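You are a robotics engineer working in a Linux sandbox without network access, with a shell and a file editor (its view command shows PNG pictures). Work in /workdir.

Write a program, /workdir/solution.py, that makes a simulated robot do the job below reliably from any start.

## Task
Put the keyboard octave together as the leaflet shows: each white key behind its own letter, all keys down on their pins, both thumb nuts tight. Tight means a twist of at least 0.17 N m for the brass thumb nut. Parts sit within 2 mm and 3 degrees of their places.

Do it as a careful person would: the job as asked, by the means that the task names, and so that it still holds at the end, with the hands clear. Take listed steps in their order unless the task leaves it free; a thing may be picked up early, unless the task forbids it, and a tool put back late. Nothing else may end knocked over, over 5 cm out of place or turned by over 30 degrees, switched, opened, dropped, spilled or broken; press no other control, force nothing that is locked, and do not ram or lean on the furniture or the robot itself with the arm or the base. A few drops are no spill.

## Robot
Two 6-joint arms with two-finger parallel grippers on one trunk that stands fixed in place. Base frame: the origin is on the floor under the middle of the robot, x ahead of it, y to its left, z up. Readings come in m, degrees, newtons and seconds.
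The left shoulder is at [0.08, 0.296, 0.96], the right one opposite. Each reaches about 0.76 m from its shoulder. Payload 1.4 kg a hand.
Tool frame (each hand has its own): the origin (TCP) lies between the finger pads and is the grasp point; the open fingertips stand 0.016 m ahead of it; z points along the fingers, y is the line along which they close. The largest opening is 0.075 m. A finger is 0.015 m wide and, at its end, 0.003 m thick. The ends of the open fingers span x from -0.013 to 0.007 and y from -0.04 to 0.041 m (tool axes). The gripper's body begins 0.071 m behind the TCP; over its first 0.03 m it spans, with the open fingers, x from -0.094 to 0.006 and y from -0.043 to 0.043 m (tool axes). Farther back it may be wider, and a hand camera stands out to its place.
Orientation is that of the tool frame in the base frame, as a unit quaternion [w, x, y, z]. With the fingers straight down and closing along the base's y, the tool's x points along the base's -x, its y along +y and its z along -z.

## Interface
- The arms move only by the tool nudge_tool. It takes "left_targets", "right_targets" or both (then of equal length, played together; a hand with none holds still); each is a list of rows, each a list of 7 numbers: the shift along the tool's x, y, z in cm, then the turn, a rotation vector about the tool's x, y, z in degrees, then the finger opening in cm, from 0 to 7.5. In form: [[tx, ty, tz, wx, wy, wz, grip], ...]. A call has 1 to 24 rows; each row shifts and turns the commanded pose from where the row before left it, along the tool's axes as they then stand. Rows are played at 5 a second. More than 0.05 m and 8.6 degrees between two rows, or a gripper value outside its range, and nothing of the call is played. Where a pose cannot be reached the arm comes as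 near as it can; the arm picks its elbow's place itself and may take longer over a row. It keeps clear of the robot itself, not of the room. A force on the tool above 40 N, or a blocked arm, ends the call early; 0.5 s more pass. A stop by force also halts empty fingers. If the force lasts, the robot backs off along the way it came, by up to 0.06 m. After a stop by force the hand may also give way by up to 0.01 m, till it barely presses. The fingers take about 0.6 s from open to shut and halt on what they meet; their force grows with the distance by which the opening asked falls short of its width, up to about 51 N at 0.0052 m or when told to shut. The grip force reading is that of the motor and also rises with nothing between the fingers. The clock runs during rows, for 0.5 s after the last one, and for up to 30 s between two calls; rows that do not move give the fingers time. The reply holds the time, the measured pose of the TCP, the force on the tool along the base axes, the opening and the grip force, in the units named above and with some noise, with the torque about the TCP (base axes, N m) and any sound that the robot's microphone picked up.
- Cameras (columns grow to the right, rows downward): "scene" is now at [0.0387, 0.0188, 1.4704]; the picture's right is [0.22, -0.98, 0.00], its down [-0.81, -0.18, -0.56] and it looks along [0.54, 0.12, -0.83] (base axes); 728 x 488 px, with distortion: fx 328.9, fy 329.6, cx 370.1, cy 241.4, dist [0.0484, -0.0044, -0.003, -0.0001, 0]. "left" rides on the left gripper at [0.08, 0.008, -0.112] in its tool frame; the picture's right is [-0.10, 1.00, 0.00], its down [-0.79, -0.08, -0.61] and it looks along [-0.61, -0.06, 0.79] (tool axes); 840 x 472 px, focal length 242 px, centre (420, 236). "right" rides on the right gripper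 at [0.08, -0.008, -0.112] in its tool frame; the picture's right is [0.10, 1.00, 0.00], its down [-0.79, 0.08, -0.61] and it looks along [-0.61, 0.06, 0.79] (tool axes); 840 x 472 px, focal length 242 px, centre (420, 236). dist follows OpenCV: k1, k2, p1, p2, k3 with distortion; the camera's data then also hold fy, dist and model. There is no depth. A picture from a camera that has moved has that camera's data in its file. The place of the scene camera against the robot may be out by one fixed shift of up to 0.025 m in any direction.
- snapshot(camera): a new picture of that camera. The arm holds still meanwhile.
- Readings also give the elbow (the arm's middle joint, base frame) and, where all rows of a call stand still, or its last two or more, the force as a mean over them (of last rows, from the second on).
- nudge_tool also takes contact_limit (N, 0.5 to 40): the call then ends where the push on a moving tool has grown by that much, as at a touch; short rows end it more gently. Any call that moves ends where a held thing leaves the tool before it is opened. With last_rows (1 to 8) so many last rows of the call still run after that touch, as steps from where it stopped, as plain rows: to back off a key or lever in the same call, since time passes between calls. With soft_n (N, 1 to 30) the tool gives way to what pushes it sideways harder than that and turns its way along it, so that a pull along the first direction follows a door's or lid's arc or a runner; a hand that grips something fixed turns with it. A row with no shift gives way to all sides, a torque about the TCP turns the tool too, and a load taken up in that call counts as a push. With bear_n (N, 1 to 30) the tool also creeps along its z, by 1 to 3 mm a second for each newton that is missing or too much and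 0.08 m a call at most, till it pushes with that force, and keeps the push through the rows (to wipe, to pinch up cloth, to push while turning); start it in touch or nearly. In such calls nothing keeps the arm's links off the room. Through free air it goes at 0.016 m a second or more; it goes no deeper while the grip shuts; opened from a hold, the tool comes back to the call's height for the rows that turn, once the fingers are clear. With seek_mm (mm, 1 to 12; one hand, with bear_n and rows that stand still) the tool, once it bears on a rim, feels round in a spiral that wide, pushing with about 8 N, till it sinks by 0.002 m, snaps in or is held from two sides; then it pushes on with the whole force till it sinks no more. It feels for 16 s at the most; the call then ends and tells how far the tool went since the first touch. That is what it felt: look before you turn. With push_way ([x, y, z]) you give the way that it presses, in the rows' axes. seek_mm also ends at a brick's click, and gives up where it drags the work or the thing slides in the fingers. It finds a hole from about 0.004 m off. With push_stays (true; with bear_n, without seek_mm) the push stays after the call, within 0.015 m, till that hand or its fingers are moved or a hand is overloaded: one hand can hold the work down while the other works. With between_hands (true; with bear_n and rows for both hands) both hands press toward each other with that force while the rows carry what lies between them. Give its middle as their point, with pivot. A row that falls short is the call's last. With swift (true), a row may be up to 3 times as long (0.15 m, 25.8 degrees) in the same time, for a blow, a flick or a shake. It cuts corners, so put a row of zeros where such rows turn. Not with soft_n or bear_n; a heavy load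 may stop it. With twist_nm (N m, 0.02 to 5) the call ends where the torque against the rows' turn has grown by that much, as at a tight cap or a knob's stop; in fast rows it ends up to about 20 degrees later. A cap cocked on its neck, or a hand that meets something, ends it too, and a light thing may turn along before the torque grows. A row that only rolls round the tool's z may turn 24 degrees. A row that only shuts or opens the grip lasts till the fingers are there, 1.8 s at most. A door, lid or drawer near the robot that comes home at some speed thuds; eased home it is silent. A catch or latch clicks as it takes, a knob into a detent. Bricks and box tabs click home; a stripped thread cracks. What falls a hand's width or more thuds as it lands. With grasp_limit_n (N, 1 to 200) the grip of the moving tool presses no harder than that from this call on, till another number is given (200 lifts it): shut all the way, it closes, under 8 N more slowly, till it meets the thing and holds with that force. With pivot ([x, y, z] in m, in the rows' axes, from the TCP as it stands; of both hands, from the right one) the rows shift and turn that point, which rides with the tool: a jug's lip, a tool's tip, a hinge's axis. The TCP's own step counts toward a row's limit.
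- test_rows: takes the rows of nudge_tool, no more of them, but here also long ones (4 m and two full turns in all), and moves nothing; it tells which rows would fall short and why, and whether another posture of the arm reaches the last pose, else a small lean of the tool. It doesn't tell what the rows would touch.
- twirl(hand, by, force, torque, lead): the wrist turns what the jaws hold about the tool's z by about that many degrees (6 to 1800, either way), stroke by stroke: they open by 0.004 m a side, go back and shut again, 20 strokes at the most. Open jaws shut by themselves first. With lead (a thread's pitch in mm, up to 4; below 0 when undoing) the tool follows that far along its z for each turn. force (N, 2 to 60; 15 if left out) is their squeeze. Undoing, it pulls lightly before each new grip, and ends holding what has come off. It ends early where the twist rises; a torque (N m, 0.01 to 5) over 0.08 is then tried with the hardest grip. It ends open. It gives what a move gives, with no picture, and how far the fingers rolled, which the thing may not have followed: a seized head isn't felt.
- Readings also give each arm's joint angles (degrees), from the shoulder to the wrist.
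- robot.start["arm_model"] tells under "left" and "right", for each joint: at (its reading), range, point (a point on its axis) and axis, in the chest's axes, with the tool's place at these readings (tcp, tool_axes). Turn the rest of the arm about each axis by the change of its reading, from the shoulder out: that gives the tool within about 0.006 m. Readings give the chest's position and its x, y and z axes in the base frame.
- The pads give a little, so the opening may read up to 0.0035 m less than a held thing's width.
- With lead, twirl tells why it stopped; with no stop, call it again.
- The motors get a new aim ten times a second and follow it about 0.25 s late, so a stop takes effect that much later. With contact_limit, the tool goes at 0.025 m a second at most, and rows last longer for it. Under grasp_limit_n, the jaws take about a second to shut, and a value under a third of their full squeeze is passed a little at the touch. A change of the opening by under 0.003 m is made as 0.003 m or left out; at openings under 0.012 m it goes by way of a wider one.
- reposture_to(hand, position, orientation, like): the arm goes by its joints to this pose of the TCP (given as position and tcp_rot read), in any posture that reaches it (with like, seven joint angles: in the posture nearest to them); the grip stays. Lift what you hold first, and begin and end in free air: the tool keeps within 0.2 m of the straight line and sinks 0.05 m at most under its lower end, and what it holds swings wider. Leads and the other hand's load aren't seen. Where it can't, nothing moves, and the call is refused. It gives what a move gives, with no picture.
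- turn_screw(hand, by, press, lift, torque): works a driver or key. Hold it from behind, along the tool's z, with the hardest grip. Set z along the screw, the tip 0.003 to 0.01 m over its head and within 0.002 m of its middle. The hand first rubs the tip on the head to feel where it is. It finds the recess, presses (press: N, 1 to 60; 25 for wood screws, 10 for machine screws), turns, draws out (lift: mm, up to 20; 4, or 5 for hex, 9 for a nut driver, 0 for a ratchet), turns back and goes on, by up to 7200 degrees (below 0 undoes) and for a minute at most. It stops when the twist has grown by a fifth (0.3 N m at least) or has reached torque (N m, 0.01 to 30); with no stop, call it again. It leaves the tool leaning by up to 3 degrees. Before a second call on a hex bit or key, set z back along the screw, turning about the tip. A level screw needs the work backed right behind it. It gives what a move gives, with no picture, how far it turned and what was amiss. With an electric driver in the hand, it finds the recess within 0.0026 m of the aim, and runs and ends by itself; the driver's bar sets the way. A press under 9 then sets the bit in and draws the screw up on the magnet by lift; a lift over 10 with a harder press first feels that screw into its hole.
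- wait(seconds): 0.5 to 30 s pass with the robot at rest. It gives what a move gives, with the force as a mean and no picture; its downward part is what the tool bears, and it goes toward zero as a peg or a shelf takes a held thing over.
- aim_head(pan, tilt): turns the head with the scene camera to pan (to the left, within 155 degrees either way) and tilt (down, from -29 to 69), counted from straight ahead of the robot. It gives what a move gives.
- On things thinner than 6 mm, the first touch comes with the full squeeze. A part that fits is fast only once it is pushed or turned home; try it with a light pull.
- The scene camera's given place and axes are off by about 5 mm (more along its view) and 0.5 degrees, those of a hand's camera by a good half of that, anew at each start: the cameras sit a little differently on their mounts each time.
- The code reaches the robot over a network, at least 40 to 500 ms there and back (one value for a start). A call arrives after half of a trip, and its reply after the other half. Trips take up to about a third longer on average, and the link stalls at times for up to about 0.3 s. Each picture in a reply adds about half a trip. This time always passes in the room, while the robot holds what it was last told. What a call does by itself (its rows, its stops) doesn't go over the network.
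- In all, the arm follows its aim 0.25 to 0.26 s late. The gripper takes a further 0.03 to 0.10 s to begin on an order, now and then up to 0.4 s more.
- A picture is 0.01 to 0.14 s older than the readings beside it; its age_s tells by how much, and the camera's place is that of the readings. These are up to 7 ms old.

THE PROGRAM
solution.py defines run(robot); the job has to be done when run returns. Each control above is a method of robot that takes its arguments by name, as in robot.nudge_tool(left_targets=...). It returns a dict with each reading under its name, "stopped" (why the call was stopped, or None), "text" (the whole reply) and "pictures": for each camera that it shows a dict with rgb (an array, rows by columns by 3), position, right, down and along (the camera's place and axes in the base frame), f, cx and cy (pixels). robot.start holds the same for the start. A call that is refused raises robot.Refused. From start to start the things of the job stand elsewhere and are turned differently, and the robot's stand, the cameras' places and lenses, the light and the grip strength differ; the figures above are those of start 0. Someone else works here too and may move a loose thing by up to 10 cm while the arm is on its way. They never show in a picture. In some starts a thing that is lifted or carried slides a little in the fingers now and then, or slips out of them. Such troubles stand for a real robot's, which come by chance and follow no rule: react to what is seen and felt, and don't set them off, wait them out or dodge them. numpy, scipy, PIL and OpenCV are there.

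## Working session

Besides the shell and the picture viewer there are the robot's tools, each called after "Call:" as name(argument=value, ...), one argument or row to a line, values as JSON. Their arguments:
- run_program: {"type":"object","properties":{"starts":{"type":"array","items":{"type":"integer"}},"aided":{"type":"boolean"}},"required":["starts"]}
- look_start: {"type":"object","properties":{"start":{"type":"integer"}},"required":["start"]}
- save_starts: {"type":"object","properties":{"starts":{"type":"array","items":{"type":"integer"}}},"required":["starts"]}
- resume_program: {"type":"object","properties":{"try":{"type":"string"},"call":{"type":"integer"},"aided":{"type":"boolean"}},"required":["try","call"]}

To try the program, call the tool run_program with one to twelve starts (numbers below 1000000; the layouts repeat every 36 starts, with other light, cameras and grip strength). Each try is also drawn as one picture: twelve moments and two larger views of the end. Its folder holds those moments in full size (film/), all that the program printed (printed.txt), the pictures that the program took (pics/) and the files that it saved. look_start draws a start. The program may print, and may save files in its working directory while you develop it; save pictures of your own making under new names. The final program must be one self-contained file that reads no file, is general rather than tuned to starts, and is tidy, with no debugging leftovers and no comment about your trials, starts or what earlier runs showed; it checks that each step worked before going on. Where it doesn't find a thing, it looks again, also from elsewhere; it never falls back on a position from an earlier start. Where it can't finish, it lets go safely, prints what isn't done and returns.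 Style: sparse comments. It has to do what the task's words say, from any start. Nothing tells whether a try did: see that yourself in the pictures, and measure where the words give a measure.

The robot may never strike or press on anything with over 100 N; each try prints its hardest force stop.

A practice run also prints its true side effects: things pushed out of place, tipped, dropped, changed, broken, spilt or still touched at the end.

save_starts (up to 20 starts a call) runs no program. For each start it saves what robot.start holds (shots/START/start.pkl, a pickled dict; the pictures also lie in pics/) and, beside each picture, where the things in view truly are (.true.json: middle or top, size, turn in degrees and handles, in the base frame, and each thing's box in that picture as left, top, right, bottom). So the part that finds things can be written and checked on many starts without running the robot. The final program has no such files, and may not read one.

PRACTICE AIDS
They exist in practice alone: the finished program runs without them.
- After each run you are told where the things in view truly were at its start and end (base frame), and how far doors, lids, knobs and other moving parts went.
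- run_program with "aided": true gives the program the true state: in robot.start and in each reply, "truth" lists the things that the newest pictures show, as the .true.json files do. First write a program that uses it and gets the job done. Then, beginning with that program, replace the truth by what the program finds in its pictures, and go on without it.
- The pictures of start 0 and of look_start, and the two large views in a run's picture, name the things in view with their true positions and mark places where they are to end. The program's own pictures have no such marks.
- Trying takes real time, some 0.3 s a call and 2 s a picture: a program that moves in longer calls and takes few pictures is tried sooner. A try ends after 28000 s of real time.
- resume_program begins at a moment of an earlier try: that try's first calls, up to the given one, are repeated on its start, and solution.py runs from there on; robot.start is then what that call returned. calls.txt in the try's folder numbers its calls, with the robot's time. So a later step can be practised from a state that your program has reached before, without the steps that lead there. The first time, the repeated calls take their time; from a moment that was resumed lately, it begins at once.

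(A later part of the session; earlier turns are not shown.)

```bash
cd /workdir; cat src/a_geo.py src/b_shapes.py src/c_vis.py
```

```text
"""Assembles the keyboard octave. Lengths are in mm and poses are 4 x 4 matrices unless a name says otherwise."""
from contextlib import suppress

import cv2
import numpy as np
from scipy.optimize import linear_sum_assignment
from scipy.spatial import ConvexHull, cKDTree
from scipy.spatial.transform import Rotation

TABLE = 740.0
EYE = np.eye(4)
UP = np.array([0.0, 0.0, 1.0])


class Trouble(Exception):
    """A step did not work."""


# ---------------------------------------------------------------- geometry

def rot(vector):
    return cv2.Rodrigues(np.asarray(vector, float))[0]


def rotvec(matrix):
    return Rotation.from_matrix(matrix).as_rotvec()


def pose(place=(0, 0, 0), axes=None):
    out = np.eye(4)
    out[:3, 3] = place
    if axes is not None:
        out[:3, :3] = axes
    return out


def shift(x=0.0, y=0.0, z=0.0):
    return pose((x, y, z))


def turn(x=0.0, y=0.0, z=0.0):
    return pose(axes=rot(np.radians([x, y, z])))


def inv(t):
    return np.linalg.inv(t)


def about(point, t):
    return shift(*point) @ t @ shift(*np.negative(point))


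def apply(t, points):
    return np.asarray(points, float) @ t[:3, :3].T + t[:3, 3]


def twist(t):
    return np.r_[t[:3, 3], rotvec(t[:3, :3])]


def untwist(v):
    return pose(v[:3], rot(v[3:]))


def unit(v):
    return v / np.maximum(np.linalg.norm(v, axis=-1, keepdims=True), 1e-9)


def heading(t):
    return np.degrees(np.arctan2(t[1, 0], t[0, 0]))


def wrap(angle):
    return (angle + 180.0) % 360.0 - 180.0


def angle_of(t):
    return np.degrees(np.linalg.norm(rotvec(t[:3, :3])))


def spread(mm, degrees):
    return np.r_[np.ones(3) * mm, np.radians(np.ones(3) * degrees)]


class Shape:
    """Convex solids that hide things, and the edges that show in a picture."""

    def __init__(self, step=2.5):
        self.step = step
        self.solids, self.corners, self.rods = [], [], []
        self.points, self.tangents, self.lines = np.zeros((0, 3)), np.zeros((0, 3)), np.zeros(0, int)

    def add_edge(self, points, tangents):
        number = self.lines[-1] + 1 if len(self.lines) else 0
        self.points = np.vstack([self.points, points])
        self.tangents = np.vstack([self.tangents, np.broadcast_to(tangents, points.shape)])
        self.lines = np.r_[self.lines, np.full(len(points), number)]

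    def drop(self, unwanted):
        self.points, self.tangents, self.lines = self.points[~unwanted], self.tangents[~unwanted], self.lines[~unwanted]

    def line(self, a, b):
        a, b = np.array(a, float), np.array(b, float)
        count = max(1, int(np.linalg.norm(b - a) / self.step + 0.013))
        self.add_edge(a + np.outer((np.arange(count) + 1.0) / (count + 1), b - a), unit(b - a))

    def loop(self, corners):
        for a, b in zip(corners, np.roll(corners, -1, axis=0)):
            self.line(a, b)

    def ring(self, x, y, z, radius, count=16):
        a = np.arange(count) * 2 * np.pi / count
        self.add_edge(np.c_[x + radius * np.cos(a), y + radius * np.sin(a), np.full(count, z)],
                      np.c_[-np.sin(a), np.cos(a), 0 * a])

    def solid(self, corners):
        corners = np.array(corners, float)
        planes = ConvexHull(corners).equations
        self.solids.append(planes[np.unique(planes.round(4), axis=0, return_index=True)[1]])
        self.corners.append(corners)

    def block(self, x0, x1, y0, y1, z0, z1):
        self.solid([(x, y, z) for x in (x0, x1) for y in (y0, y1) for z in (z0, z1)])

    def outline(self, corners, z0, z1, foot=True):
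        self.loop([(x, y, z1) for x, y in corners])
        if foot:
            self.loop([(x, y, z0) for x, y in corners])
            for x, y in corners:
                self.line((x, y, z0), (x, y, z1))

    def box(self, x0, x1, y0, y1, z0, z1, foot=True):
        self.block(x0, x1, y0, y1, z0, z1)
        self.outline([(x0, y0), (x1, y0), (x1, y1), (x0, y1)], z0, z1, foot)

    def rod(self, x, y, z0, z1, radius, sides=0):
        count = max(2, int((z1 - z0) / self.step + 0.013))
        self.rods += [(x, y, z0 + (z1 - z0) * (i + 0.5) / count, radius) for i in range(count)]
        if sides:
            a = np.arange(sides) * 2 * np.pi / sides
            self.solid([(x + radius * np.cos(b), y + radius * np.sin(b), z) for b in a for z in (z0, z1)])

    def join(self, other, place):
        for line in np.unique(other.lines):
            self.add_edge(apply(place, other.points[other.lines == line]), other.tangents[other.lines == line] @ place[:3, :3].T)
        for corners in other.corners:
            self.solid(apply(place, corners))
        self.rods += [(*apply(place, rod[:3]), rod[3]) for rod in other.rods]

    def edges(self, eye):
        """Edge points, their directions and line numbers as seen from eye."""
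        if not self.rods:
            return self.points, self.tangents, self.lines
        rods = np.array(self.rods)
        way = eye[:2] - rods[:, :2]
        sine = rods[:, 3:] / np.linalg.norm(way, axis=1, keepdims=True)
        way = unit(way)
        across = way[:, ::-1] * [-1, 1] * np.sqrt(np.maximum(1 - sine ** 2, 0))
        sides = [np.c_[rods[:, :2] + rods[:, 3:] * (way * sine + s * across), rods[:, 2]] for s in (1, -1)]
        number = 1000 + 2 * np.cumsum(np.r_[0, np.abs(np.diff(rods[:, [0, 1, 3]], axis=0)).sum(1) > 1e-6])
        return (np.vstack([self.points] + sides), np.vstack([self.tangents, np.tile(UP, (2 * len(rods), 1))]),
                np.r_[self.lines, number, number + 1])

    def hides(self, eye, points, margin):
        hidden = np.zeros(len(points), bool)
        rays = points - eye
        for planes in self.solids:
            height = planes[:, :3] @ eye + planes[:, 3] - margin
            rate = rays @ planes[:, :3].T
            cut = -height / np.where(np.abs(rate) < 1e-9, 1e-9, rate)
            enter = np.where(rate <= -1e-9, cut, 0.0).max(1)
            leave = np.where(rate > -1e-9, cut, 1.0).min(1)
            hidden |= np.maximum(enter, 0.0) < np.minimum(leave, 1.0)
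        return hidden


# ---------------------------------------------------------------- the parts
# x runs to the back of the keyboard and y to its left. A part's origin lies under its rear hole.

LETTERS = "CDEFGAB"
PITCH = 23.6
BOARD, FELT = 20.9, 24.9
PIN_X, PIN_TOP, GUIDE_TOP = 58.85, 48.3, 34.5
DOT_X = -106.15
STUD_X, STUD_Y, STUD_TOP, SHANK_TOP = 75.2, 97.8, 68.2, 55.2
DOWEL_X, DOWEL_TOP = -45.4, 38.0
WHITE_Y = [75.74, 47.2, 18.66, 4.94, -22.07, -48.73, -75.74]
BLACK_Y = [62.07, 32.33, -8.73, -35.4, -62.07]
TAILS = [12.73, 15.1, 12.73, 12.73, 12.06, 12.06, 12.73]
CHEEK_TOP = BOARD + 21.4
RAIL_TOP = CHEEK_TOP + 12.0


def head_y(i):
    return (3 - i) * PITCH - WHITE_Y[i]


def frame_shape():
    s = Shape()
    s.box(-90.2, 90.2, -114, 114, 4, BOARD)
    for x0, x1 in ((-57.25, -35.7), (-6.95, 10.5), (49.5, 80.9)):
        s.box(x0, x1, -82.1, 82.1, BOARD, FELT)
    for i in range(7):
        s.ring(-78.5, (3 - i) * PITCH, BOARD, 7.5, 20)
    for y in WHITE_Y + BLACK_Y:
        s.rod(PIN_X, y, FELT + 2, PIN_TOP - 2.5, 1.2)
    for side in (1, -1):
        s.rod(DOWEL_X, side * STUD_Y, BOARD + 1, DOWEL_TOP - 3, 3.0, 8)
        s.rod(STUD_X, side * STUD_Y, BOARD + 1, STUD_TOP - 3.5, 3.0, 8)
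    return s


def white_shape(i):
    s, t, y = Shape(), TAILS[i] / 2, head_y(i)
    s.block(-78.7, 26.25, -t, t, 0, 16)
    s.block(-124.5, -78.15, y - 11.27, y + 11.27, 0, 16)
    outline = [(26.25, -t), (26.25, t), (-78.15, t), (-78.15, y + 11.27), (-124.5, y + 11.27), (-124.5, y - 11.27),
               (-78.15, y - 11.27), (-78.15, -t)]
    s.outline([(x, v) for x, v in outline if x != -78.15 or abs(y + np.sign(v) * (11.27 - t)) > 1], 0, 16)
    s.line((-8.2, -t, 16), (-8.2, t, 16))
    s.ring(0, 0, 16, 2.05, 8)
    s.ring(DOT_X, y, 16, 7.86, 20)
    return s


def black_shape():
    s = Shape()
    s.box(-76.5, 26.25, -6.25, 6.25, 0, 16.05)
    s.drop((s.points[:, 0] < -76) & (s.points[:, 2] > 16))
    foot, top = ([(a, -5.17, z), (b, -5.17, z), (b, 5.17, z), (a, 5.17, z)] for a, b, z in ((-75.8, -3, 16), (-71.55, -7.5, 27.8)))
    s.solid(foot + top)
    s.loop(top)
    for a, b in zip(foot, top):
        s.line(a, b)
    return s


def cheek_shape():
    s = Shape()
    s.box(-135.55, 15.1, -13.38, 13.38, 0, CHEEK_TOP - BOARD)
    for x in (0, DOWEL_X - STUD_X):
        s.ring(x, 0, CHEEK_TOP - BOARD, 3.5, 24)
    return s


def rail_shape():
    """Its origin lies under its middle, and x runs along it."""
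    s = Shape()
    s.box(-111.1, 111.1, -8.88, 8.88, 0, 12)
    for x in (STUD_Y, -STUD_Y):
        s.ring(x, 0, 12, 3.67, 24)
    return s


def nut_shape():
    """Only the knurled disc shows. It stands on a narrow hub."""
    s = Shape(2.0)
    s.rod(0, 0, 4, 14, 11.75, 24)
    s.ring(0, 0, 14, 11.9, 36)
    s.ring(0, 0, 4, 11.9, 36)
    s.ring(0, 0, 14, 2.95, 12)
    return s


def finger_shape(side):
    """In the tool's axes, with the pad at y = 0."""
    s = Shape(2.0)
    at = lambda x, y, z: (x, side * y, z)
    s.line(at(6.2, 3.03, 15.2), at(6.3, 7.7, -11.45))
    s.line(at(6.3, 7.7, -11.45), at(6.61, 20.16, -41.94))
    s.line(at(-7.73, -0.38, 13.02), at(-45.0, 1.9, -29.15))
    s.line(at(5.08, 0.32, 17.15), at(-7.73, -0.38, 13.02))
    s.line(at(5.08, 1.92, 17.15), at(5.08, 0.12, 17.15))
    return s


def hand_shape(opening):
    s = Shape()
    for side in (1, -1):
        at = lambda x, y, z: (x, side * (opening / 2 + y), z)
        waist = [at(6.3, 1, -11.5), at(6.3, 7.7, -11.5), at(-29.5, 1, -11.5), at(-29.5, 7.7, -11.5)]
        s.solid(waist + [at(6, 0, 17), at(6, 2.7, 17), at(-7.7, -0.3, 13), at(-7.7, 3.2, 13)])
        s.solid(waist + [at(7, 2, -62), at(7, 23, -48), at(7, 24, -62), at(-74, 3, -62), at(-74, 24, -62)])
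    s.block(-94, 12, -43 - opening / 4, 43 + opening / 4, -101, -57)
    s.block(-80, -8, -34, 34, -200, -101)
    return s


def leaflet_shape():
    s = Shape(6.0)
    card = [(0, -212, 0), (0, 212, 0), (151, 212, 261), (151, -212, 261)]
    s.loop(card)
    s.solid(card + [(230, -212, 0), (230, 212, 0)])
    return s


SHAPES = {"black": black_shape(), "cheek": cheek_shape(), "rail": rail_shape(), "nut": nut_shape(),
          "frame": frame_shape(), "leaflet": leaflet_shape(), **{k: white_shape(i) for i, k in enumerate(LETTERS)}}
LIKENESS = {"cheek": [EYE, shift(DOWEL_X - STUD_X) @ turn(z=180)], "rail": [EYE, turn(z=180)],
            "nut": [turn(z=a) for a in range(0, 360, 20)]}


# ---------------------------------------------------------------- fitting shapes to pictures

GLARE = -0.17  # pixels by which an edge seems to lie toward its dark side
ROUGHNESS = 0.3  # mm by which a shape may be out for each pixel that an edge may be out


class Node:
    """A pose, in the world or on a parent. Where it has a spread, a fit may move it about its prior."""

    def __init__(self, local, shape=None, parent=None, sigma=None, margin=0.0, weight=1.0):
        self.local, self.shape, self.parent, self.sigma = local.copy(), shape, parent, sigma
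        self.prior, self.margin, self.weight = local.copy(), margin, weight
        self.cov, self.seen, self.score = None, 0, 0.0

    @property
    def world(self):
        return self.local if self.parent is None else self.parent.world @ self.local

    def chain(self):
        return [self] + ([] if self.parent is None else self.parent.chain())


class View:
    """A picture with the node of its camera."""

    def __init__(self, picture, camera):
        self.camera, self.rgb, self.glare, self.slopes = camera, np.asarray(picture["rgb"]), GLARE, {}
        self.focal = np.array([picture["f"], picture.get("fy", picture["f"])], float)
        self.centre = np.array([picture["cx"], picture["cy"]], float) - 0.5
        self.dist = np.array(picture.get("dist", [0] * 5), float)
        self.size = np.array(self.rgb.shape[1::-1])
        self.image = cv2.GaussianBlur(self.rgb.astype(np.float32), (0, 0), 0.6)

    def project(self, points):
        """Pixels of points that are given in the camera's axes."""
        xy = points[..., :2] / np.maximum(points[..., 2:], 1.0)
        if self.dist.any():
            k1, k2, p1, p2, k3 = self.dist
            x, y = np.clip(xy[..., 0], -2, 2), np.clip(xy[..., 1], -2, 2)
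            r = x * x + y * y
            gain = 1 + r * (k1 + r * (k2 + r * k3))
            xy = np.stack([x * gain + 2 * p1 * x * y + p2 * (r + 2 * x * x),
                           y * gain + p1 * (r + 2 * y * y) + 2 * p2 * x * y], -1)
        return xy * self.focal + self.centre

    def pixels(self, points):
        return self.project(apply(inv(self.camera.world), points))

    def landing(self, points, moves):
        """Columns and rows of world points after each of these moves."""
        moves = (inv(self.camera.world) @ moves).astype(np.float32)
        points = points.astype(np.float32) @ moves[:, :3, :3].transpose(0, 2, 1) + moves[:, None, :3, 3]
        uv = np.clip(np.round(self.project(points)).astype(int), 0, self.size - 1)
        return uv[..., 0], uv[..., 1]

    def inside(self, uv, border=4):
        return ((uv >= border) & (uv <= self.size - 1 - border)).all(-1)

    def colours(self, uv):
        flat = uv.reshape(-1, uv.shape[-2], 2).astype(np.float32) if uv.ndim > 2 else uv[None].astype(np.float32)
        out = [cv2.remap(self.image, flat[i:i + 30000], None, cv2.INTER_CUBIC, borderMode=cv2.BORDER_REPLICATE)
               for i in range(0, len(flat), 30000)]
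        return np.concatenate(out).reshape(uv.shape[:-1] + (3,))

    def shows(self, points, screens):
        local = apply(inv(self.camera.world), points)
        return (local[:, 2] > 20) & self.inside(self.project(local)) & self.clear(points, screens)

    def tints(self, table, screens=()):
        """Lightness, red over green and green over blue, as logarithms against the colour at these table points."""
        base = np.median(self.colours(self.pixels(table[self.shows(table, screens)])), axis=0)
        mix = np.array([[1 / 3, 1 / 3, 1 / 3], [1, -1, 0], [0, 1, -1]], np.float32)
        return np.log((np.maximum(self.image, 0) + 6) / (base + 6)) @ mix.T

    def clear(self, points, bodies, own=None):
        """Which of these world points no body hides."""
        eye, free = self.camera.world[:3, 3], np.ones(len(points), bool)
        for body in bodies:
            back = inv(body.world)
            margin = body.margin if body.margin and body is not own else -0.08
            free[free] = ~body.shape.hides(apply(back, eye), apply(back, points[free]), margin)
        return free


class Edges:
    """The edge points of some bodies that a view shows."""

    def __init__(self, view, bodies, screens=()):
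        self.view, self.bodies = view, bodies
        eye, parts = view.camera.world[:3, 3], []
        for index, body in enumerate(bodies):
            points, tangents, lines = body.shape.edges(apply(inv(body.world), eye))
            world = apply(body.world, points)
            local = apply(inv(view.camera.world), world)
            keep = (local[:, 2] > 20) & view.inside(view.project(local)) & (world[:, 2] > TABLE - 15)
            keep[keep] = view.clear(world[keep], list(bodies) + list(screens), body)
            parts.append((points[keep], tangents[keep], lines[keep] + 10000 * index, np.nonzero(keep)[0]))
        self.points, self.tangents, self.lines, self.index = (np.concatenate(p) for p in zip(*parts))
        self.owner = self.lines // 10000
        self.place()
        lines = np.unique(self.lines, return_inverse=True)[1]
        self.share = (np.bincount(lines, self.density)[lines] + 2) ** -0.5
        self.room = np.full(len(self.uv), 99.0)
        if len(self.uv) > 1:
            i, j = cKDTree(self.uv).query_pairs(9.0, output_type="ndarray").T
            gap = self.uv[j] - self.uv[i]
            across = np.abs((gap * self.normal[i]).sum(1))
            rival = (self.lines[i] != self.lines[j]) & (np.abs((self.normal[i] * self.normal[j]).sum(1)) > 0.85)
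            rival &= (across > 0.4) & ((gap ** 2).sum(1) - across ** 2 < 16)
            for side in (i, j):
                np.minimum.at(self.room, side[rival], across[rival])

    def place(self):
        self.world, tangents = np.empty_like(self.points), np.empty_like(self.points)
        for index, body in enumerate(self.bodies):
            mine = self.owner == index
            self.world[mine] = apply(body.world, self.points[mine])
            tangents[mine] = self.tangents[mine] @ body.world[:3, :3].T
        self.uv = self.view.pixels(self.world)
        along = self.view.pixels(self.world + tangents) - self.uv
        self.density = np.clip(np.linalg.norm(along, axis=1) * 0.8, 0.1, 1.0)
        self.normal = unit(along)[:, ::-1] * [-1, 1]
        self.noise = np.hypot(0.9, ROUGHNESS * self.view.focal[0] / apply(inv(self.view.camera.world), self.world)[:, 2])

    def profiles(self, reach):
        """Colour change across each edge, at half-pixel steps and pooled with its neighbours on the line."""
        steps = np.arange(-reach - 1.0, reach + 1.01, 0.5)
        across = self.uv[:, None] + steps[:, None] * self.normal[:, None]
        along = self.normal[:, None, ::-1] * [1, -1]
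        colour = sum(self.view.colours(across + s * along) for s in (-1.0, 0.0, 1.0)) / 3
        slope = (colour[:, 2:] - colour[:, :-2]) * (160 / (colour[:, 1:-1].mean(2, keepdims=True) + 60)) ** 0.5
        linked = ((np.diff(self.lines) == 0) & (np.diff(self.index) == 1))[:, None, None]
        pooled, count = slope.copy(), np.ones((len(slope), 1, 1))
        pooled[1:] += 0.6 * linked * slope[:-1]
        pooled[:-1] += 0.6 * linked * slope[1:]
        count[1:] += 0.6 * linked
        count[:-1] += 0.6 * linked
        self.light = (pooled / count).mean(2)
        return steps[1:-1], np.linalg.norm(pooled / count, axis=2)

    def search(self, reach):
        """Finds the picture's edge near each point."""
        if not len(self.uv):
            self.target, self.trust, self.polarity, self.strength = self.uv, np.zeros(0), np.zeros(0), np.zeros(0)
            return
        steps, slope = self.profiles(reach)
        peak = (slope[:, 1:-1] >= slope[:, :-2]) & (slope[:, 1:-1] > slope[:, 2:])
        width = np.minimum(0.7 * reach, np.maximum(0.45 * self.room, 0.35 * reach))[:, None]
        merit = peak * np.sqrt(slope[:, 1:-1]) * np.exp(-0.5 * (steps[1:-1] / width) ** 2)
        best, rows = merit.argmax(1) + 1, np.arange(len(slope))
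        before, top, after = (slope[rows, best + k] for k in (-1, 0, 1))
        offset = steps[best] + 0.25 * np.clip((before - after) / np.minimum(before - 2 * top + after, -1e-6), -1, 1)
        self.strength = top * (merit.max(1) > 0)
        self.polarity = np.clip(self.light[rows, best] / 25, -1, 1)
        self.target = self.uv + offset[:, None] * self.normal
        self.trust = self.strength ** 2 / (self.strength ** 2 + 64) * self.density
        self.trust *= np.clip((self.room - 1.5) / 2.5, 0.05, 1) * np.array([b.weight for b in self.bodies])[self.owner]

    def misses(self):
        return ((self.target - self.uv) * self.normal).sum(1) - self.view.glare * self.polarity

    def jacobian(self, free):
        gradient = np.stack([((self.view.pixels(self.world + 0.1 * e) - self.uv) * self.normal).sum(1) * 10
                             for e in np.eye(3)], 1)
        out = np.zeros((len(self.uv), 6 * len(free)))
        for k, node in enumerate(free):
            sign = np.array([node in b.chain() for b in self.bodies], float)[self.owner]
            sign -= node in self.view.camera.chain()
            if sign.any():
                t = node.world
                g = gradient @ t[:3, :3]
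                out[:, 6 * k:6 * k + 6] = sign[:, None] * np.c_[g, np.cross(apply(inv(t), self.world), g)]
        return out


def fit(scenes, reaches=(5, 3, 2, 1.5)):
    """Moves the free nodes till the edges match. Scenes are (view, bodies, screens)."""
    free = []
    for view, bodies, _ in scenes:
        for node in view.camera.chain() + [n for b in bodies for n in b.chain()]:
            if node.sigma is not None and node not in free:
                free.append(node)
    views = [scene[0] for scene in scenes]
    stiffness = np.concatenate([n.sigma for n in free] + [np.full(len(views), 0.1)]) ** -2.0
    for reach in reaches:
        sets = [Edges(*scene) for scene in scenes]
        for edges in sets:
            edges.search(reach)
        for width in (0.8 * reach, 0.5 * reach, 0.3 * reach):
            normal = np.diag(stiffness)
            pull = -stiffness * np.concatenate([twist(inv(n.prior) @ n.local) for n in free]
                                               + [[view.glare - GLARE for view in views]])
            for edges, own in zip(sets, np.eye(len(sets))):
                miss, jac = edges.misses(), np.c_[edges.jacobian(free), np.outer(edges.polarity, own)]
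                weight = edges.trust / edges.noise ** 2 / (1 + (miss / width / edges.noise) ** 2) ** 2
                normal = normal + jac.T @ (jac * weight[:, None])
                pull = pull + jac.T @ (weight * miss)
            steps = np.linalg.solve(normal, pull)
            for node, step in zip(free, steps[:-len(views)].reshape(-1, 6)):
                node.local = node.local @ untwist(step)
            for edges, step in zip(sets, steps[-len(views):]):
                edges.view.glare += step
                edges.place()
    cov = np.linalg.inv(normal)
    for k, node in enumerate(free):
        node.cov = cov[6 * k:6 * k + 6, 6 * k:6 * k + 6]
    for body in {b for edges in sets for b in edges.bodies}:
        body.seen, body.score = 0.0, np.zeros(2)
    for edges in sets:
        count = edges.density * np.clip((edges.room - 1.5) / 2.5, 0.05, 1)
        match = (np.abs(edges.misses()) < 0.9 * edges.noise) * np.clip((edges.strength - 2) / 5, 0, 1)
        for index, body in enumerate(edges.bodies):
            mine = edges.owner == index
            body.seen += count[mine].sum()
            body.score += np.array([match[mine], np.ones(mine.sum())]) @ (count * edges.share)[mine]
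    for body in {b for edges in sets for b in edges.bodies}:
        body.score = body.score[0] / max(body.score[1], 0.3)
    return sets


def slope_maps(view, blur):
    """Edge strength of the picture for eight directions."""
    if blur in view.slopes:
        return view.slopes[blur]
    image = cv2.GaussianBlur(np.sqrt(view.image + 8), (0, 0), 0.6)
    gx, gy = cv2.Sobel(image, -1, 1, 0) / 8, cv2.Sobel(image, -1, 0, 1) / 8
    xx, xy, yy = (gx * gx).sum(2), (gx * gy).sum(2), (gy * gy).sum(2)
    maps = []
    for a in np.arange(8) * np.pi / 8:
        power = np.cos(a) ** 2 * xx + 2 * np.cos(a) * np.sin(a) * xy + np.sin(a) ** 2 * yy
        share = power / (xx + yy + 1e-6)
        maps.append(cv2.GaussianBlur((power / (power + 0.12) * share ** 2).astype(np.float32), (0, 0), blur))
    view.slopes = {blur: np.stack(maps)}
    return view.slopes[blur]


def merits(maps, edges, moves):
    """How well the edge points would lie on the picture's edges after each of these moves in the world."""
    weight = edges.density * edges.share * np.clip((edges.room - 1.0) / 2.5, 0.2, 1)
    way = np.round(np.arctan2(edges.normal[:, 1], edges.normal[:, 0]) / (np.pi / 8)).astype(int) % 8
    u, v = edges.view.landing(edges.world, moves)
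    return maps[way, v, u] @ weight / max(weight.sum(), 1e-6)


def moves_about(centre, steps):
    """Moves in the world, from rows of shifts (mm) and turns (degrees) in the axes of the pose centre."""
    moves = np.tile(EYE, (len(steps), 1, 1))
    moves[:, :3, 3], moves[:, :3, :3] = steps[:, :3], Rotation.from_rotvec(steps[:, 3:], degrees=True).as_matrix()
    return centre @ moves @ inv(centre)


def grid(*spans):
    """All combinations of (reach, step) along six axes."""
    axes = [np.arange(-(reach // step), reach // step + 1) * step if reach else [0.0] for reach, step in spans]
    return np.stack(np.meshgrid(*axes), -1).reshape(-1, 6)


def peaks(steps, values, gap, count):
    """The best rows of steps that differ by gap somewhere."""
    out, values = [], values.copy()
    while len(out) < count and values.max() > -np.inf:
        out.append(values.argmax())
        values[(np.abs(steps - steps[out[-1]]) < gap).all(1)] = -np.inf
    return out
```

```bash
cd /workdir; cat src/d_kin.py src/e_arm.py src/f_see.py
```

```text
# ---------------------------------------------------------------- arms

JOINTS = [0, 1, 3, 4, 5, 6]
STRETCHED = 18.0


def grip_axes(yaw=0.0, tilt=0.0):
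    """Fingers down, leaning forward by tilt, with the camera behind them."""
    return turn(z=yaw) @ turn(y=180.0 - tilt)


def read_pose(position, quaternion):
    return pose(np.array(position) * 1000, Rotation.from_quat(np.roll(quaternion, -1)).as_matrix())


def camera_pose(picture):
    axes = Rotation.from_matrix(np.array([picture["right"], picture["down"], picture["along"]]).T)
    return pose(np.array(picture["position"]) * 1000, axes.as_matrix())


class Chain:
    """The kinematics of one arm. Joint angles are in degrees."""

    def __init__(self, model, chest):
        self.at, self.range = np.array(model["at"])[JOINTS], np.array(model["range"])[JOINTS]
        self.points = apply(chest, np.array(model["point"])[JOINTS] * 1000)
        self.axes = unit(np.array(model["axis"], float)[JOINTS]) @ chest[:3, :3].T
        self.tool = chest @ pose(np.array(model["tcp"]) * 1000,
                                 Rotation.from_matrix(np.array(model["tool_axes"]).T).as_matrix())
        self.points[4] += self.axes[4] * ((self.points[5] - self.points[4]) @ self.axes[4])

    def links(self, q):
        """The tool's pose, with the point and the axis of each joint."""
        t, points, axes = np.eye(4), np.empty((6, 3)), np.empty((6, 3))
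        for i, angle in enumerate(np.radians(q - self.at)):
            points[i], axes[i] = t[:3, :3] @ self.points[i] + t[:3, 3], t[:3, :3] @ self.axes[i]
            r = rot(self.axes[i] * angle)
            t = t @ pose(self.points[i] - r @ self.points[i], r)
        return t @ self.tool, points, axes

    def forward(self, q):
        return self.links(q)[0]

    def rates(self, q, point=None):
        """Shift of a point on the tool and turn of the tool, both per degree of each joint."""
        t, points, axes = self.links(q)
        arms = (t[:3, 3] if point is None else point) - points
        return np.vstack([np.cross(axes, arms).T, axes.T]) * np.pi / 180

    def guess(self, goals):
        """Joint angles for many poses in closed form, with the elbow up. They are nan out of reach."""
        home, base = self.points, self.points[0]
        way = (goals @ np.r_[apply(inv(self.tool), home[4]), 1])[:, :3] - base
        radial, home_radial = unit(way * [1, 1, 0]), unit((home[4] - base) * [1, 1, 0])
        flat = lambda v, r: (v * r).sum(-1) + 1j * v[..., 2]
        about = lambda i, angles: Rotation.from_rotvec(np.outer(np.nan_to_num(angles), self.axes[i])).as_matrix()
        upper, fore = flat(home[2] - home[1], home_radial), flat(home[3] - home[2], home_radial)
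        pitch = np.exp(1j * np.angle(flat(goals[:, :3, 2], radial) / flat(self.tool[:3, 2], home_radial)))
        span = flat(way, radial) - flat(home[1] - base, home_radial) - flat(home[4] - home[3], home_radial) * pitch
        cosine = (abs(span) ** 2 + abs(upper) ** 2 - abs(fore) ** 2) / (2 * abs(span) * abs(upper))
        lifted = span / abs(span) * abs(upper) * np.exp(1j * np.arccos(np.clip(cosine, -1, 1)))
        q = np.zeros((len(goals), 6))
        q[:, 0] = np.arctan2(np.cross(home_radial, radial) @ self.axes[0], radial @ home_radial)
        q[:, 1:4] = -np.diff(np.angle([1 + 0 * span, lifted / upper, (span - lifted) / fore, pitch]), axis=0).T
        left = (about(0, q[:, 0]) @ about(1, q[:, 1:4].sum(1))).transpose(0, 2, 1) @ goals[:, :3, :3]
        for i, column in ((4, 2), (5, 0)):
            have, want = np.cross(self.axes[i], self.tool[:3, column]), np.cross(self.axes[i], left[:, :, column])
            q[:, i] = np.arctan2(np.cross(have, want) @ self.axes[i], want @ have)
            left = about(i, -q[:, i]) @ left
        q = np.degrees(q) + self.at
        q[:, 3::2] = wrap(q[:, 3::2])
        return np.where(np.abs(cosine[:, None]) < 1, q, np.nan)

    def solve(self, goal, start=None):
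        """Joint angles for a pose, or None."""
        q = self.guess(goal[None])[0] if start is None else np.array(start, float)
        for _ in range(0 if np.isnan(q[0]) else 25):
            t = self.forward(q)
            miss = np.r_[goal[:3, 3] - t[:3, 3], cv2.Rodrigues(goal[:3, :3] @ t[:3, :3].T)[0][:, 0] * 200]
            if np.abs(miss).max() < 0.005:
                return q
            jac = self.rates(q) * np.array([1, 1, 1, 200, 200, 200])[:, None]
            step = np.linalg.solve(jac.T @ jac + 1e-3 * np.eye(6), jac.T @ miss)
            q = q + step * min(1.0, 20 / np.abs(step).max())
        return None

    def slack(self, q):
        """Degrees that are left to the nearest end of a joint's range, or to the stretched elbow."""
        return np.nan_to_num(np.minimum(np.minimum(q - self.range[:, 0], self.range[:, 1] - q).min(-1),
                                        (q[..., 2] - STRETCHED) / 1.5), nan=-1.0)


MOUNTS = {"left": (79.79, 7.67, -110.8, -28.44, -31.38, 91.77), "right": (80.11, -7.82, -110.6, -30.57, -27.71, 81.12)}
FRICTION = np.array([0.4, 1.5, 1.0, 1.1, 0.85, 0.75])  # degrees by which a moving joint trails its aim
SHAKE = np.array([0.13, 0.05, 0.05, 0.05, 0.05, 0.05])  # degrees by which a small step may be out
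BULGES = np.array([(80, 0, -112, 1), (-35, 45, -85, 1), (-35, -45, -85, 1), (0, 0, 0, 1), (-45, 0, -160, 1)])
TRUNK = 193.0
ROW_UNITS = np.r_[np.full(3, 0.1), np.full(3, np.degrees(1))]
CHOICES = [np.nonzero([n >> i & 1 for i in range(6)])[0] for n in range(1, 64)]


class Stopped(Trouble):
    """The robot ended a move early."""


def between(a, b, share):
    return a @ untwist(twist(inv(a) @ b) * share)


def paces(a, b, pace, ease):
    """Shares of the way between two poses, one for each row."""
    step = inv(a) @ b
    count = int(max(np.linalg.norm(step[:3, 3]), 4.5 * angle_of(step)) / pace) + 1
    return np.r_[np.arange(1.0, count), count - np.array([0.45, 0.12, 0.0] if ease else [0.0])] / count


class Arm:
    """One arm with the model of its errors. Its poses are true ones, in the world that the cameras see."""

    def __init__(self, robot, name):
        start = robot.start
        self.robot, self.name = robot, name
        chest = pose(np.array(start["chest position"]) * 1000, np.array(start["chest axes"]).T)
        self.chain = Chain(start["arm_model"][name], chest)
        self.mount = untwist(np.r_[MOUNTS[name][:3], np.radians(MOUNTS[name][3:])])
        self.offsets, self.base, self.fix = np.zeros(6), EYE, EYE
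        self.read(start)
        self.aim, self.sent, self.grip, self.load = self.q, self.chain.forward(self.q), 75.0, np.zeros(6)
        self.lags = np.c_[np.zeros(6), FRICTION, np.zeros(6)]
        self.doubt = np.array([np.diag([0.5, 0.3, 0.3 * (0 < i < 4)]) ** 2 for i in range(6)])
        self.stick = np.full((6, 2), 0.25)

    def read(self, reply):
        name = self.name
        q = np.array(reply[name + "_joint angles"])[JOINTS]
        read = read_pose(reply[name + "_position"], reply[name + "_tcp_rot"])
        tool, points, _ = self.chain.links(q)
        weights = np.r_[np.full(3, 1 / 0.05), np.full(3, 1 / np.radians(0.05))]
        miss = np.r_[read[:3, 3] - tool[:3, 3], rotvec(read[:3, :3] @ tool[:3, :3].T)] * weights
        jac = self.chain.rates(q) * weights[:, None]
        self.q = q + np.linalg.solve(jac.T @ jac + np.eye(6) / 0.035 ** 2, jac.T @ miss)
        self.opening, self.reply = reply[name + "_opening"] * 1000, reply
        self.force, self.moment = np.array(reply[name + "_force"]), np.array(reply[name + "_moment"])

    def model(self, q):
        return self.fix @ self.base @ self.chain.forward(q + self.offsets)

    @property
    def pose(self):
        return self.model(self.q)

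    def joints(self, goal, slack=4.0):
        """The joint readings at which the tool has this pose, or None if it is out of easy reach."""
        q = self.chain.solve(inv(self.fix @ self.base) @ goal)
        if q is None:
            return None
        return q - self.offsets if self.chain.slack(q - self.offsets) > slack else None

    def slack(self, goals):
        """Degrees to spare at each of these poses. There are none where the hand would meet the trunk."""
        goals = inv(self.fix @ self.base) @ goals
        clear = (goals[:, 0] @ BULGES.T).min(1) > TRUNK
        return np.where(clear, self.chain.slack(self.chain.guess(goals) - self.offsets), -1.0)

    def stretch(self, goals):
        """What it costs that the elbow is nearly straight at these poses, where small steps come out badly."""
        elbow = self.chain.guess(inv(self.fix @ self.base) @ goals)[:, 2] - self.offsets[2]
        return (np.maximum(60 - np.nan_to_num(elbow), 0) / 10) ** 2

    def rates(self, point):
        back = self.fix @ self.base
        rates = self.chain.rates(self.q + self.offsets, apply(inv(back), point))
        return np.vstack([back[:3, :3] @ rates[:3], back[:3, :3] @ rates[3:]])

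    def features(self, q, way):
        reach = np.linalg.norm((self.chain.forward(q)[:3, 3] - self.chain.points[0])[:2])
        return np.c_[np.ones(6), way * np.ones(6), np.full(6, (reach - 400) / 100)]

    def lead(self, q, way=0.0):
        """The aim that brings the joints to q against gravity and friction, coming this way."""
        return q + self.load + (self.lags * self.features(q, way)).sum(1)

    def call(self, control, **arguments):
        """The reply of a control, or None if it is refused."""
        try:
            self.read(getattr(self.robot, control)(**arguments))
        except self.robot.Refused:
            return None
        return self.reply

    def rows(self, start, end, size):
        """The rows from one aim to the next. The robot takes two decimals, so the rest is carried over."""
        goal = self.chain.forward(end)
        step = twist(inv(self.sent) @ goal) * ROW_UNITS * np.any(start != end)
        count = int(max(np.linalg.norm(step[:3]) / 4.9, np.linalg.norm(step[3:]) / 8.5) / size) + 1
        if count == 1:
            self.sent = self.sent @ untwist(step.round(2) / ROW_UNITS)
            return [[*step.round(2), self.grip / 10]]
        stops = np.linspace(start, end, count + 1)
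        return [row for a, b in zip(stops, stops[1:]) for row in self.rows(a, b, size)]

    def play(self, aims, **options):
        size = 3 if options.get("swift") else 1
        rows = np.array([row for a, b in zip([self.aim, *aims], aims) for row in self.rows(a, b, size)])
        for part in np.array_split(rows, (len(rows) + 23) // 24):
            reply = self.call("nudge_tool", **{self.name + "_targets": part.tolist()}, **options)
            if not reply or reply["stopped"] or "out of reach" in reply["text"]:
                self.resume()
                raise Stopped(f"the {self.name} arm stopped ({reply and reply['stopped'] or 'out of reach'})")
        self.aim = aims[-1]

    def resume(self):
        """Makes the aim known, at the start and after the robot has changed it."""
        self.load = np.zeros(6)
        self.aim = self.lead(self.q)
        t = self.chain.forward(self.aim)
        if not self.call("reposture_to", hand=self.name, position=(t[:3, 3] / 1000).tolist(),
                         orientation=np.roll(Rotation.from_matrix(t[:3, :3]).as_quat(), 1).tolist(),
                         like=self.reply[self.name + "_joint angles"]):
            self.aim = self.q
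        self.sent = self.chain.forward(self.aim)

    def squeeze(self, opening):
        self.grip = float(np.clip(opening, 0, 75))
        self.play([self.aim] * 3)

    def follow(self, path, learn=True, **options):
        """Leads the joints through these readings, and learns how far they trail."""
        way, last, aims = np.zeros(6), self.q, []
        for q in path:
            way, last = np.clip(way + (q - last) / 0.3, -1, 1), q
            aims.append(self.lead(q, way))
        self.play(aims + aims[-1:] + [self.lead(last)], **options)
        for i, x in enumerate(self.features(last, way)):
            if learn and abs(way[i]) == 1:
                gain = self.doubt[i] @ x / (x @ self.doubt[i] @ x + 0.3 ** 2)
                self.lags[i] += gain * np.clip(last[i] - self.q[i], -1.5, 1.5)
                self.doubt[i] += np.diag([0.06, 0.02, 0.0]) ** 2 - np.outer(gain, x @ self.doubt[i])

    def reachable(self, poses):
        path = [self.joints(goal, 1.0) for goal in poses]
        if any(q is None for q in path):
            raise Trouble(f"the {self.name} arm can't reach along its way")
        return path

    def path(self, goals, pace):
        return self.reachable([between(here, goal, share) for here, goal in zip([self.pose, *goals], goals)
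                               for share in paces(here, goal, pace, goal is goals[-1])])

    def move(self, *goals, pace=30.0, **options):
        """Goes through these poses along straight lines."""
        self.follow(self.path(goals, pace), **options)

    def swing(self, *stops, pace=34.0):
        """Goes through these joint readings, easing into each."""
        path = [self.q]
        for q in stops:
            first = path[-1]
            path += [first + (q - first) * share for share in paces(self.model(first), self.model(q), pace, True)]
        self.follow(path[1:])

    def rise(self, height, pace=12.0):
        """Goes straight up, or by the shoulder where that is out of reach."""
        goal = shift(z=height) @ self.pose
        if self.joints(goal, 1.5) is None or self.chain.slack(self.q) < 1.5:
            self.swing(self.q + np.eye(6)[1] * height / self.arc(np.zeros(3))[2], pace=pace)
        else:
            self.move(goal, pace=pace)

    def haul(self, goal, pace=8.0):
        """Goes to a pose against a load, and then lets the joints go slack."""
        path = self.path([goal], pace)
        for q in path + path[-1:]:
            self.follow([q], learn=False)
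            self.load = np.clip(self.load + 0.6 * (q - self.q), -9, 9)
        self.relax()

    def relax(self):
        self.load = np.zeros(6)
        self.play([self.lead(self.q)] * 2)

    def arc(self, point):
        """How a point of the tool moves for each degree of the shoulder."""
        return self.rates(apply(self.pose, point))[:3, 1]

    def dip(self, point, floor):
        """Brings a point of the tool to a height with the shoulder alone, so that it keeps to a known arc."""
        q = self.q.copy()
        for _ in range(3):
            q[1] += (floor - apply(self.pose, point)[2]) / self.arc(point)[2]
            self.follow(np.linspace(self.q, q, 5)[1:], learn=False)
            if apply(self.pose, point)[2] < floor + 1.0:
                return True
        return False

    def lower(self, goal, point, spare=1.0, push=9.0):
        """Goes down to a pose, and aims deeper by up to push while a point of the tool stays above it."""
        extra = 0.0
        while True:
            self.move(shift(z=-extra) @ goal, pace=5.0, learn=False)
            short = (apply(self.pose, point) - apply(goal, point))[2]
            if short < spare or extra >= push:
                return short < spare
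            extra = min(extra + max(short, 2.0), push)

    def step(self, change):
        """Moves joints by small angles, with a short pulse of their aims that breaks the friction."""
        way, before = np.sign(change), self.q
        side = (np.arange(6), (way > 0).astype(int))
        pulse = self.lead(before, way) + way * (self.stick[side] + np.minimum(np.abs(change) / 0.55, 1.0 + np.abs(change)))
        self.play([self.lead(before)] * int(np.abs(self.lead(before) - self.aim).max() > 0.3) + [pulse, self.lead(before + change)])
        moved = (self.q - before) * way
        short = np.where(moved < 0.03, np.minimum(np.abs(change), 0.2) + 0.1, np.abs(change) - moved)
        self.stick[side] = np.clip(self.stick[side] + np.abs(way) * np.clip(short, -0.35, 0.35), -0.6, 1.3)
        stray = (self.q - before) * (moved <= 0)
        self.load = np.clip(self.load - np.clip(stray, -0.8, 0.8) * (np.abs(stray) > 0.45), -3, 3)

    def miss(self, goal, point, scale, glide=False):
        """How far a point of the tool is from its goal in units of scale, and what the joints do about it.

        With glide, the level part is what will be left after a dip."""
        here, weights = self.pose, np.diag(1 / np.r_[scale[:3], np.radians(scale[3:])])
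        miss = np.r_[apply(goal, point) - apply(here, point), rotvec(goal[:3, :3] @ here[:3, :3].T)]
        rates = self.rates(apply(here, point))
        if glide:
            weights[:2, 2] = -np.diag(weights)[:2] * rates[:2, 1] / rates[2, 1]
        return weights @ miss, weights @ rates

    def correct(self, miss, jac):
        """One step against a miss, with those joints that promise the least error."""
        noise, options = (jac ** 2).sum(0), []
        for chosen in CHOICES:
            part, change = jac[:, chosen], np.zeros(6)
            change[chosen] = np.linalg.solve(part.T @ part + np.diag(noise[chosen]) * 0.02, part.T @ miss)
            cost = ((miss - jac @ change) ** 2).sum() + noise[chosen] @ (SHAKE[chosen] ** 2 + (0.15 * change[chosen]) ** 2)
            options.append((cost, change))
        change = min(options, key=lambda option: option[0])[1]
        self.step(change * min(1.0, 1.5 / np.abs(change).max()))

    def settle(self, goal, point, scale, glide=False, tries=12):
        """Steps till a point of the tool is within scale (mm and degrees, world axes) of its goal."""
        for _ in range(tries):
            miss, jac = self.miss(goal, point, scale, glide)
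            if np.abs(miss).max() < 1:
                break
            self.correct(miss, jac)
        self.stick = 0.25 + 0.8 * (self.stick - 0.25)

    def look(self, sigma=(2.0, 0.4)):
        """A picture of the hand camera, the node of the tool and the node of the hand that hides things."""
        tool = Node(self.pose, sigma=spread(*sigma))
        picture = self.robot.snapshot(camera=self.name)["pictures"][self.name]
        return View(picture, Node(self.mount, parent=tool)), tool, Node(EYE, hand_shape(self.opening), tool, margin=1.5)


# ---------------------------------------------------------------- finding things with the hand cameras

def plane(x0, x1, y0, y1, z, step):
    x, y = np.meshgrid(np.arange(x0, x1 + 0.01, step), np.arange(y0, y1 + 0.01, step))
    return np.c_[x.ravel(), y.ravel(), np.full(x.size, z)]


def feltness(tints):
    return np.clip((tints[..., 1] - tints[..., 2] - 0.25) / 0.3, 0, 1)


FELT_SPOTS = np.vstack([plane(x, x, -75, 75, FELT, 15) for x in (-52, -41, -2, 6, 55, 65, 76)])
BARE_SPOTS = np.vstack([plane(x, x, -90, 90, BOARD, 15) for x in (-64, -28, -16, 20, 40, 90)]
                       + [plane(-50, 80, y, y, BOARD, 10) for y in (-90, 90)])


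def find_hand(view, tool, frame, screens, sigma):
    """Places the tool's node by the bare frame, from a guess that may be out by several sigma (mm, degrees)."""
    random, centre = np.random.default_rng(0), pose(tool.world[:3, 3])
    felt = feltness(view.tints(apply(frame.world, plane(-200, 100, -350, 350, 0, 15)), screens))
    spots = [apply(frame.world, s) for s in (FELT_SPOTS, BARE_SPOTS)]
    spots = [s[view.shows(s, screens)] for s in spots]
    edges, scale = Edges(view, [frame], screens), np.repeat(sigma, 3) * [1, 1, 0.6, 1, 1, 1]
    steps = random.normal(size=(6000, 6))
    for blur, jump in ((6, 0.5), (4, 0.4), (3, 0.3), (2, 0.2), (1.5, 0.12), (1.2, 0.08), (1.0, 0)):
        moves, soft = moves_about(centre, steps * scale), cv2.GaussianBlur(felt, (0, 0), blur)
        inside, outside = (soft[view.landing(s, moves)[::-1]].mean(1) for s in spots)
        value = inside - outside - 0.004 * (steps ** 2).sum(1)
        if blur < 3:
            value += merits(slope_maps(view, blur), edges, moves)
        if jump:
            best = steps[np.argsort(-value)[:100]]
            steps = np.repeat(best, 20, 0) + random.multivariate_normal(
                np.zeros(6), 0.3 * np.cov(best.T) + np.eye(6) * (jump / 3) ** 2, 2000)
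    found = []
    for i in peaks(steps, value, 0.3, 4):
        tool.local = inv(moves[i]) @ tool.prior
        fit([(view, [frame], screens)], (5, 3, 2, 1.5))
        found.append((frame.score, tool.local))
    frame.score, tool.local = max(found, key=lambda item: item[0])


def find(view, body, others, screens, spans, tries=3):
    """Searches round the body's pose, as far as spans says along its axes, and fits it there."""
    start, world, screens = body.local, body.world, list(others) + list(screens)
    edges, random = Edges(view, [body], screens), np.random.default_rng(0)
    body.score = body.seen = 0.0
    if len(edges.uv) < 12:
        return
    centre = world @ shift(*np.vstack(body.shape.corners).mean(0) * [1, 1, 0])
    (reach, pitch), maps = np.array(spans, float).T, slope_maps(view, 1.2)

    def rate(steps):
        value = [merits(maps, edges, moves_about(centre, part)) for part in np.array_split(steps, len(steps) // 2000 + 1)]
        return np.concatenate(value) - 0.01 * ((steps / np.maximum(reach, 1e-6)) ** 2).sum(1)

    steps = grid(*spans)
    value = rate(steps)
    for jump in (0.4, 0.25, 0.12):
        best = steps[peaks(steps, value, 1.5 * jump * pitch + 1e-6, 40)]
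        a, b, c = best[random.integers(len(best), size=(3, 700))]
        more = a + random.uniform(0, 0.5, (700, 1)) ** 2 * 2 * (b - c) + random.normal(size=(700, 6)) * pitch * jump
        steps, value = np.vstack([steps, more]), np.r_[value, rate(more)]
    found = []
    for i in peaks(steps, value, 1.6 * pitch + 1e-6, tries):
        if value[i] < value.max() - 0.05:
            break
        body.local = body.prior = start @ inv(world) @ moves_about(centre, steps[i:i + 1])[0] @ world
        fit([(view, [body], screens)], (3, 2, 1.5))
        found.append((body.score + value[i], body.score, body.seen, body.local))
    _, body.score, body.seen, body.local = max(found, key=lambda item: item[0])


def fit_mount(arm, shots):
    """Finds how the camera sits on the hand from pictures of the fingers. Shots are (view, opening)."""
    tool = Node(shift(z=2 * TABLE))
    camera = Node(arm.mount, parent=tool, sigma=np.r_[2.0, 2.0, 3.0, np.radians([0.4] * 3)])
    scenes, cameras = [], [view.camera for view, _ in shots]
    for view, opening in shots:
        view.camera = camera
        scenes.append((view, [Node(shift(y=side * opening / 2), finger_shape(side), tool) for side in (1, -1)], []))
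    steps = grid((5, 1), (5, 1), (8, 1), (0, 0), (0, 0), (0, 0))
    moves = moves_about(tool.world, steps)
    value = sum(merits(slope_maps(scene[0], 1.0), Edges(*scene), moves) for scene in scenes)
    camera.local = shift(*-steps[value.argmax(), :3]) @ camera.local
    fit(scenes, (3, 2, 1.5))
    arm.mount = camera.local
    for (view, _), own in zip(shots, cameras):
        view.camera, own.local = own, arm.mount


def fit_arm(arm, sights):
    """Sets the arm's errors from joint readings and the tool nodes that go with them. It tells how many agree."""
    scale = np.r_[np.full(6, 3.0), 18, 18, 10, np.radians([0.5, 0.5, 0.7])]
    middle, arm.fix = shift(450, 0, 800), EYE
    weights = [np.linalg.inv(np.linalg.cholesky(4 * tool.cov + np.diag(spread(0.7, 0.2) ** 2))) for _, tool in sights]

    def misses(x):
        arm.offsets, arm.base = x[:6] * scale[:6], middle @ untwist(x[6:] * scale[6:]) @ inv(middle)
        return np.concatenate([w @ twist(inv(arm.model(q)) @ tool.local) for w, (q, tool) in zip(weights, sights)])

    x = np.zeros(12)
    for k in range(7):
        miss = misses(x)
        jac = np.stack([(misses(x + 0.01 * e) - miss) * 100 for e in np.eye(12)], 1)
        weight = np.repeat(1 / (1 + (miss.reshape(-1, 6) ** 2).sum(1) / 12 * (k > 1)), 6)
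        x -= np.linalg.solve(jac.T @ (jac * weight[:, None]) + np.eye(12), jac.T @ (weight * miss) + x)
    return (np.abs(misses(x)).reshape(-1, 6).max(1) < 4).sum()
```

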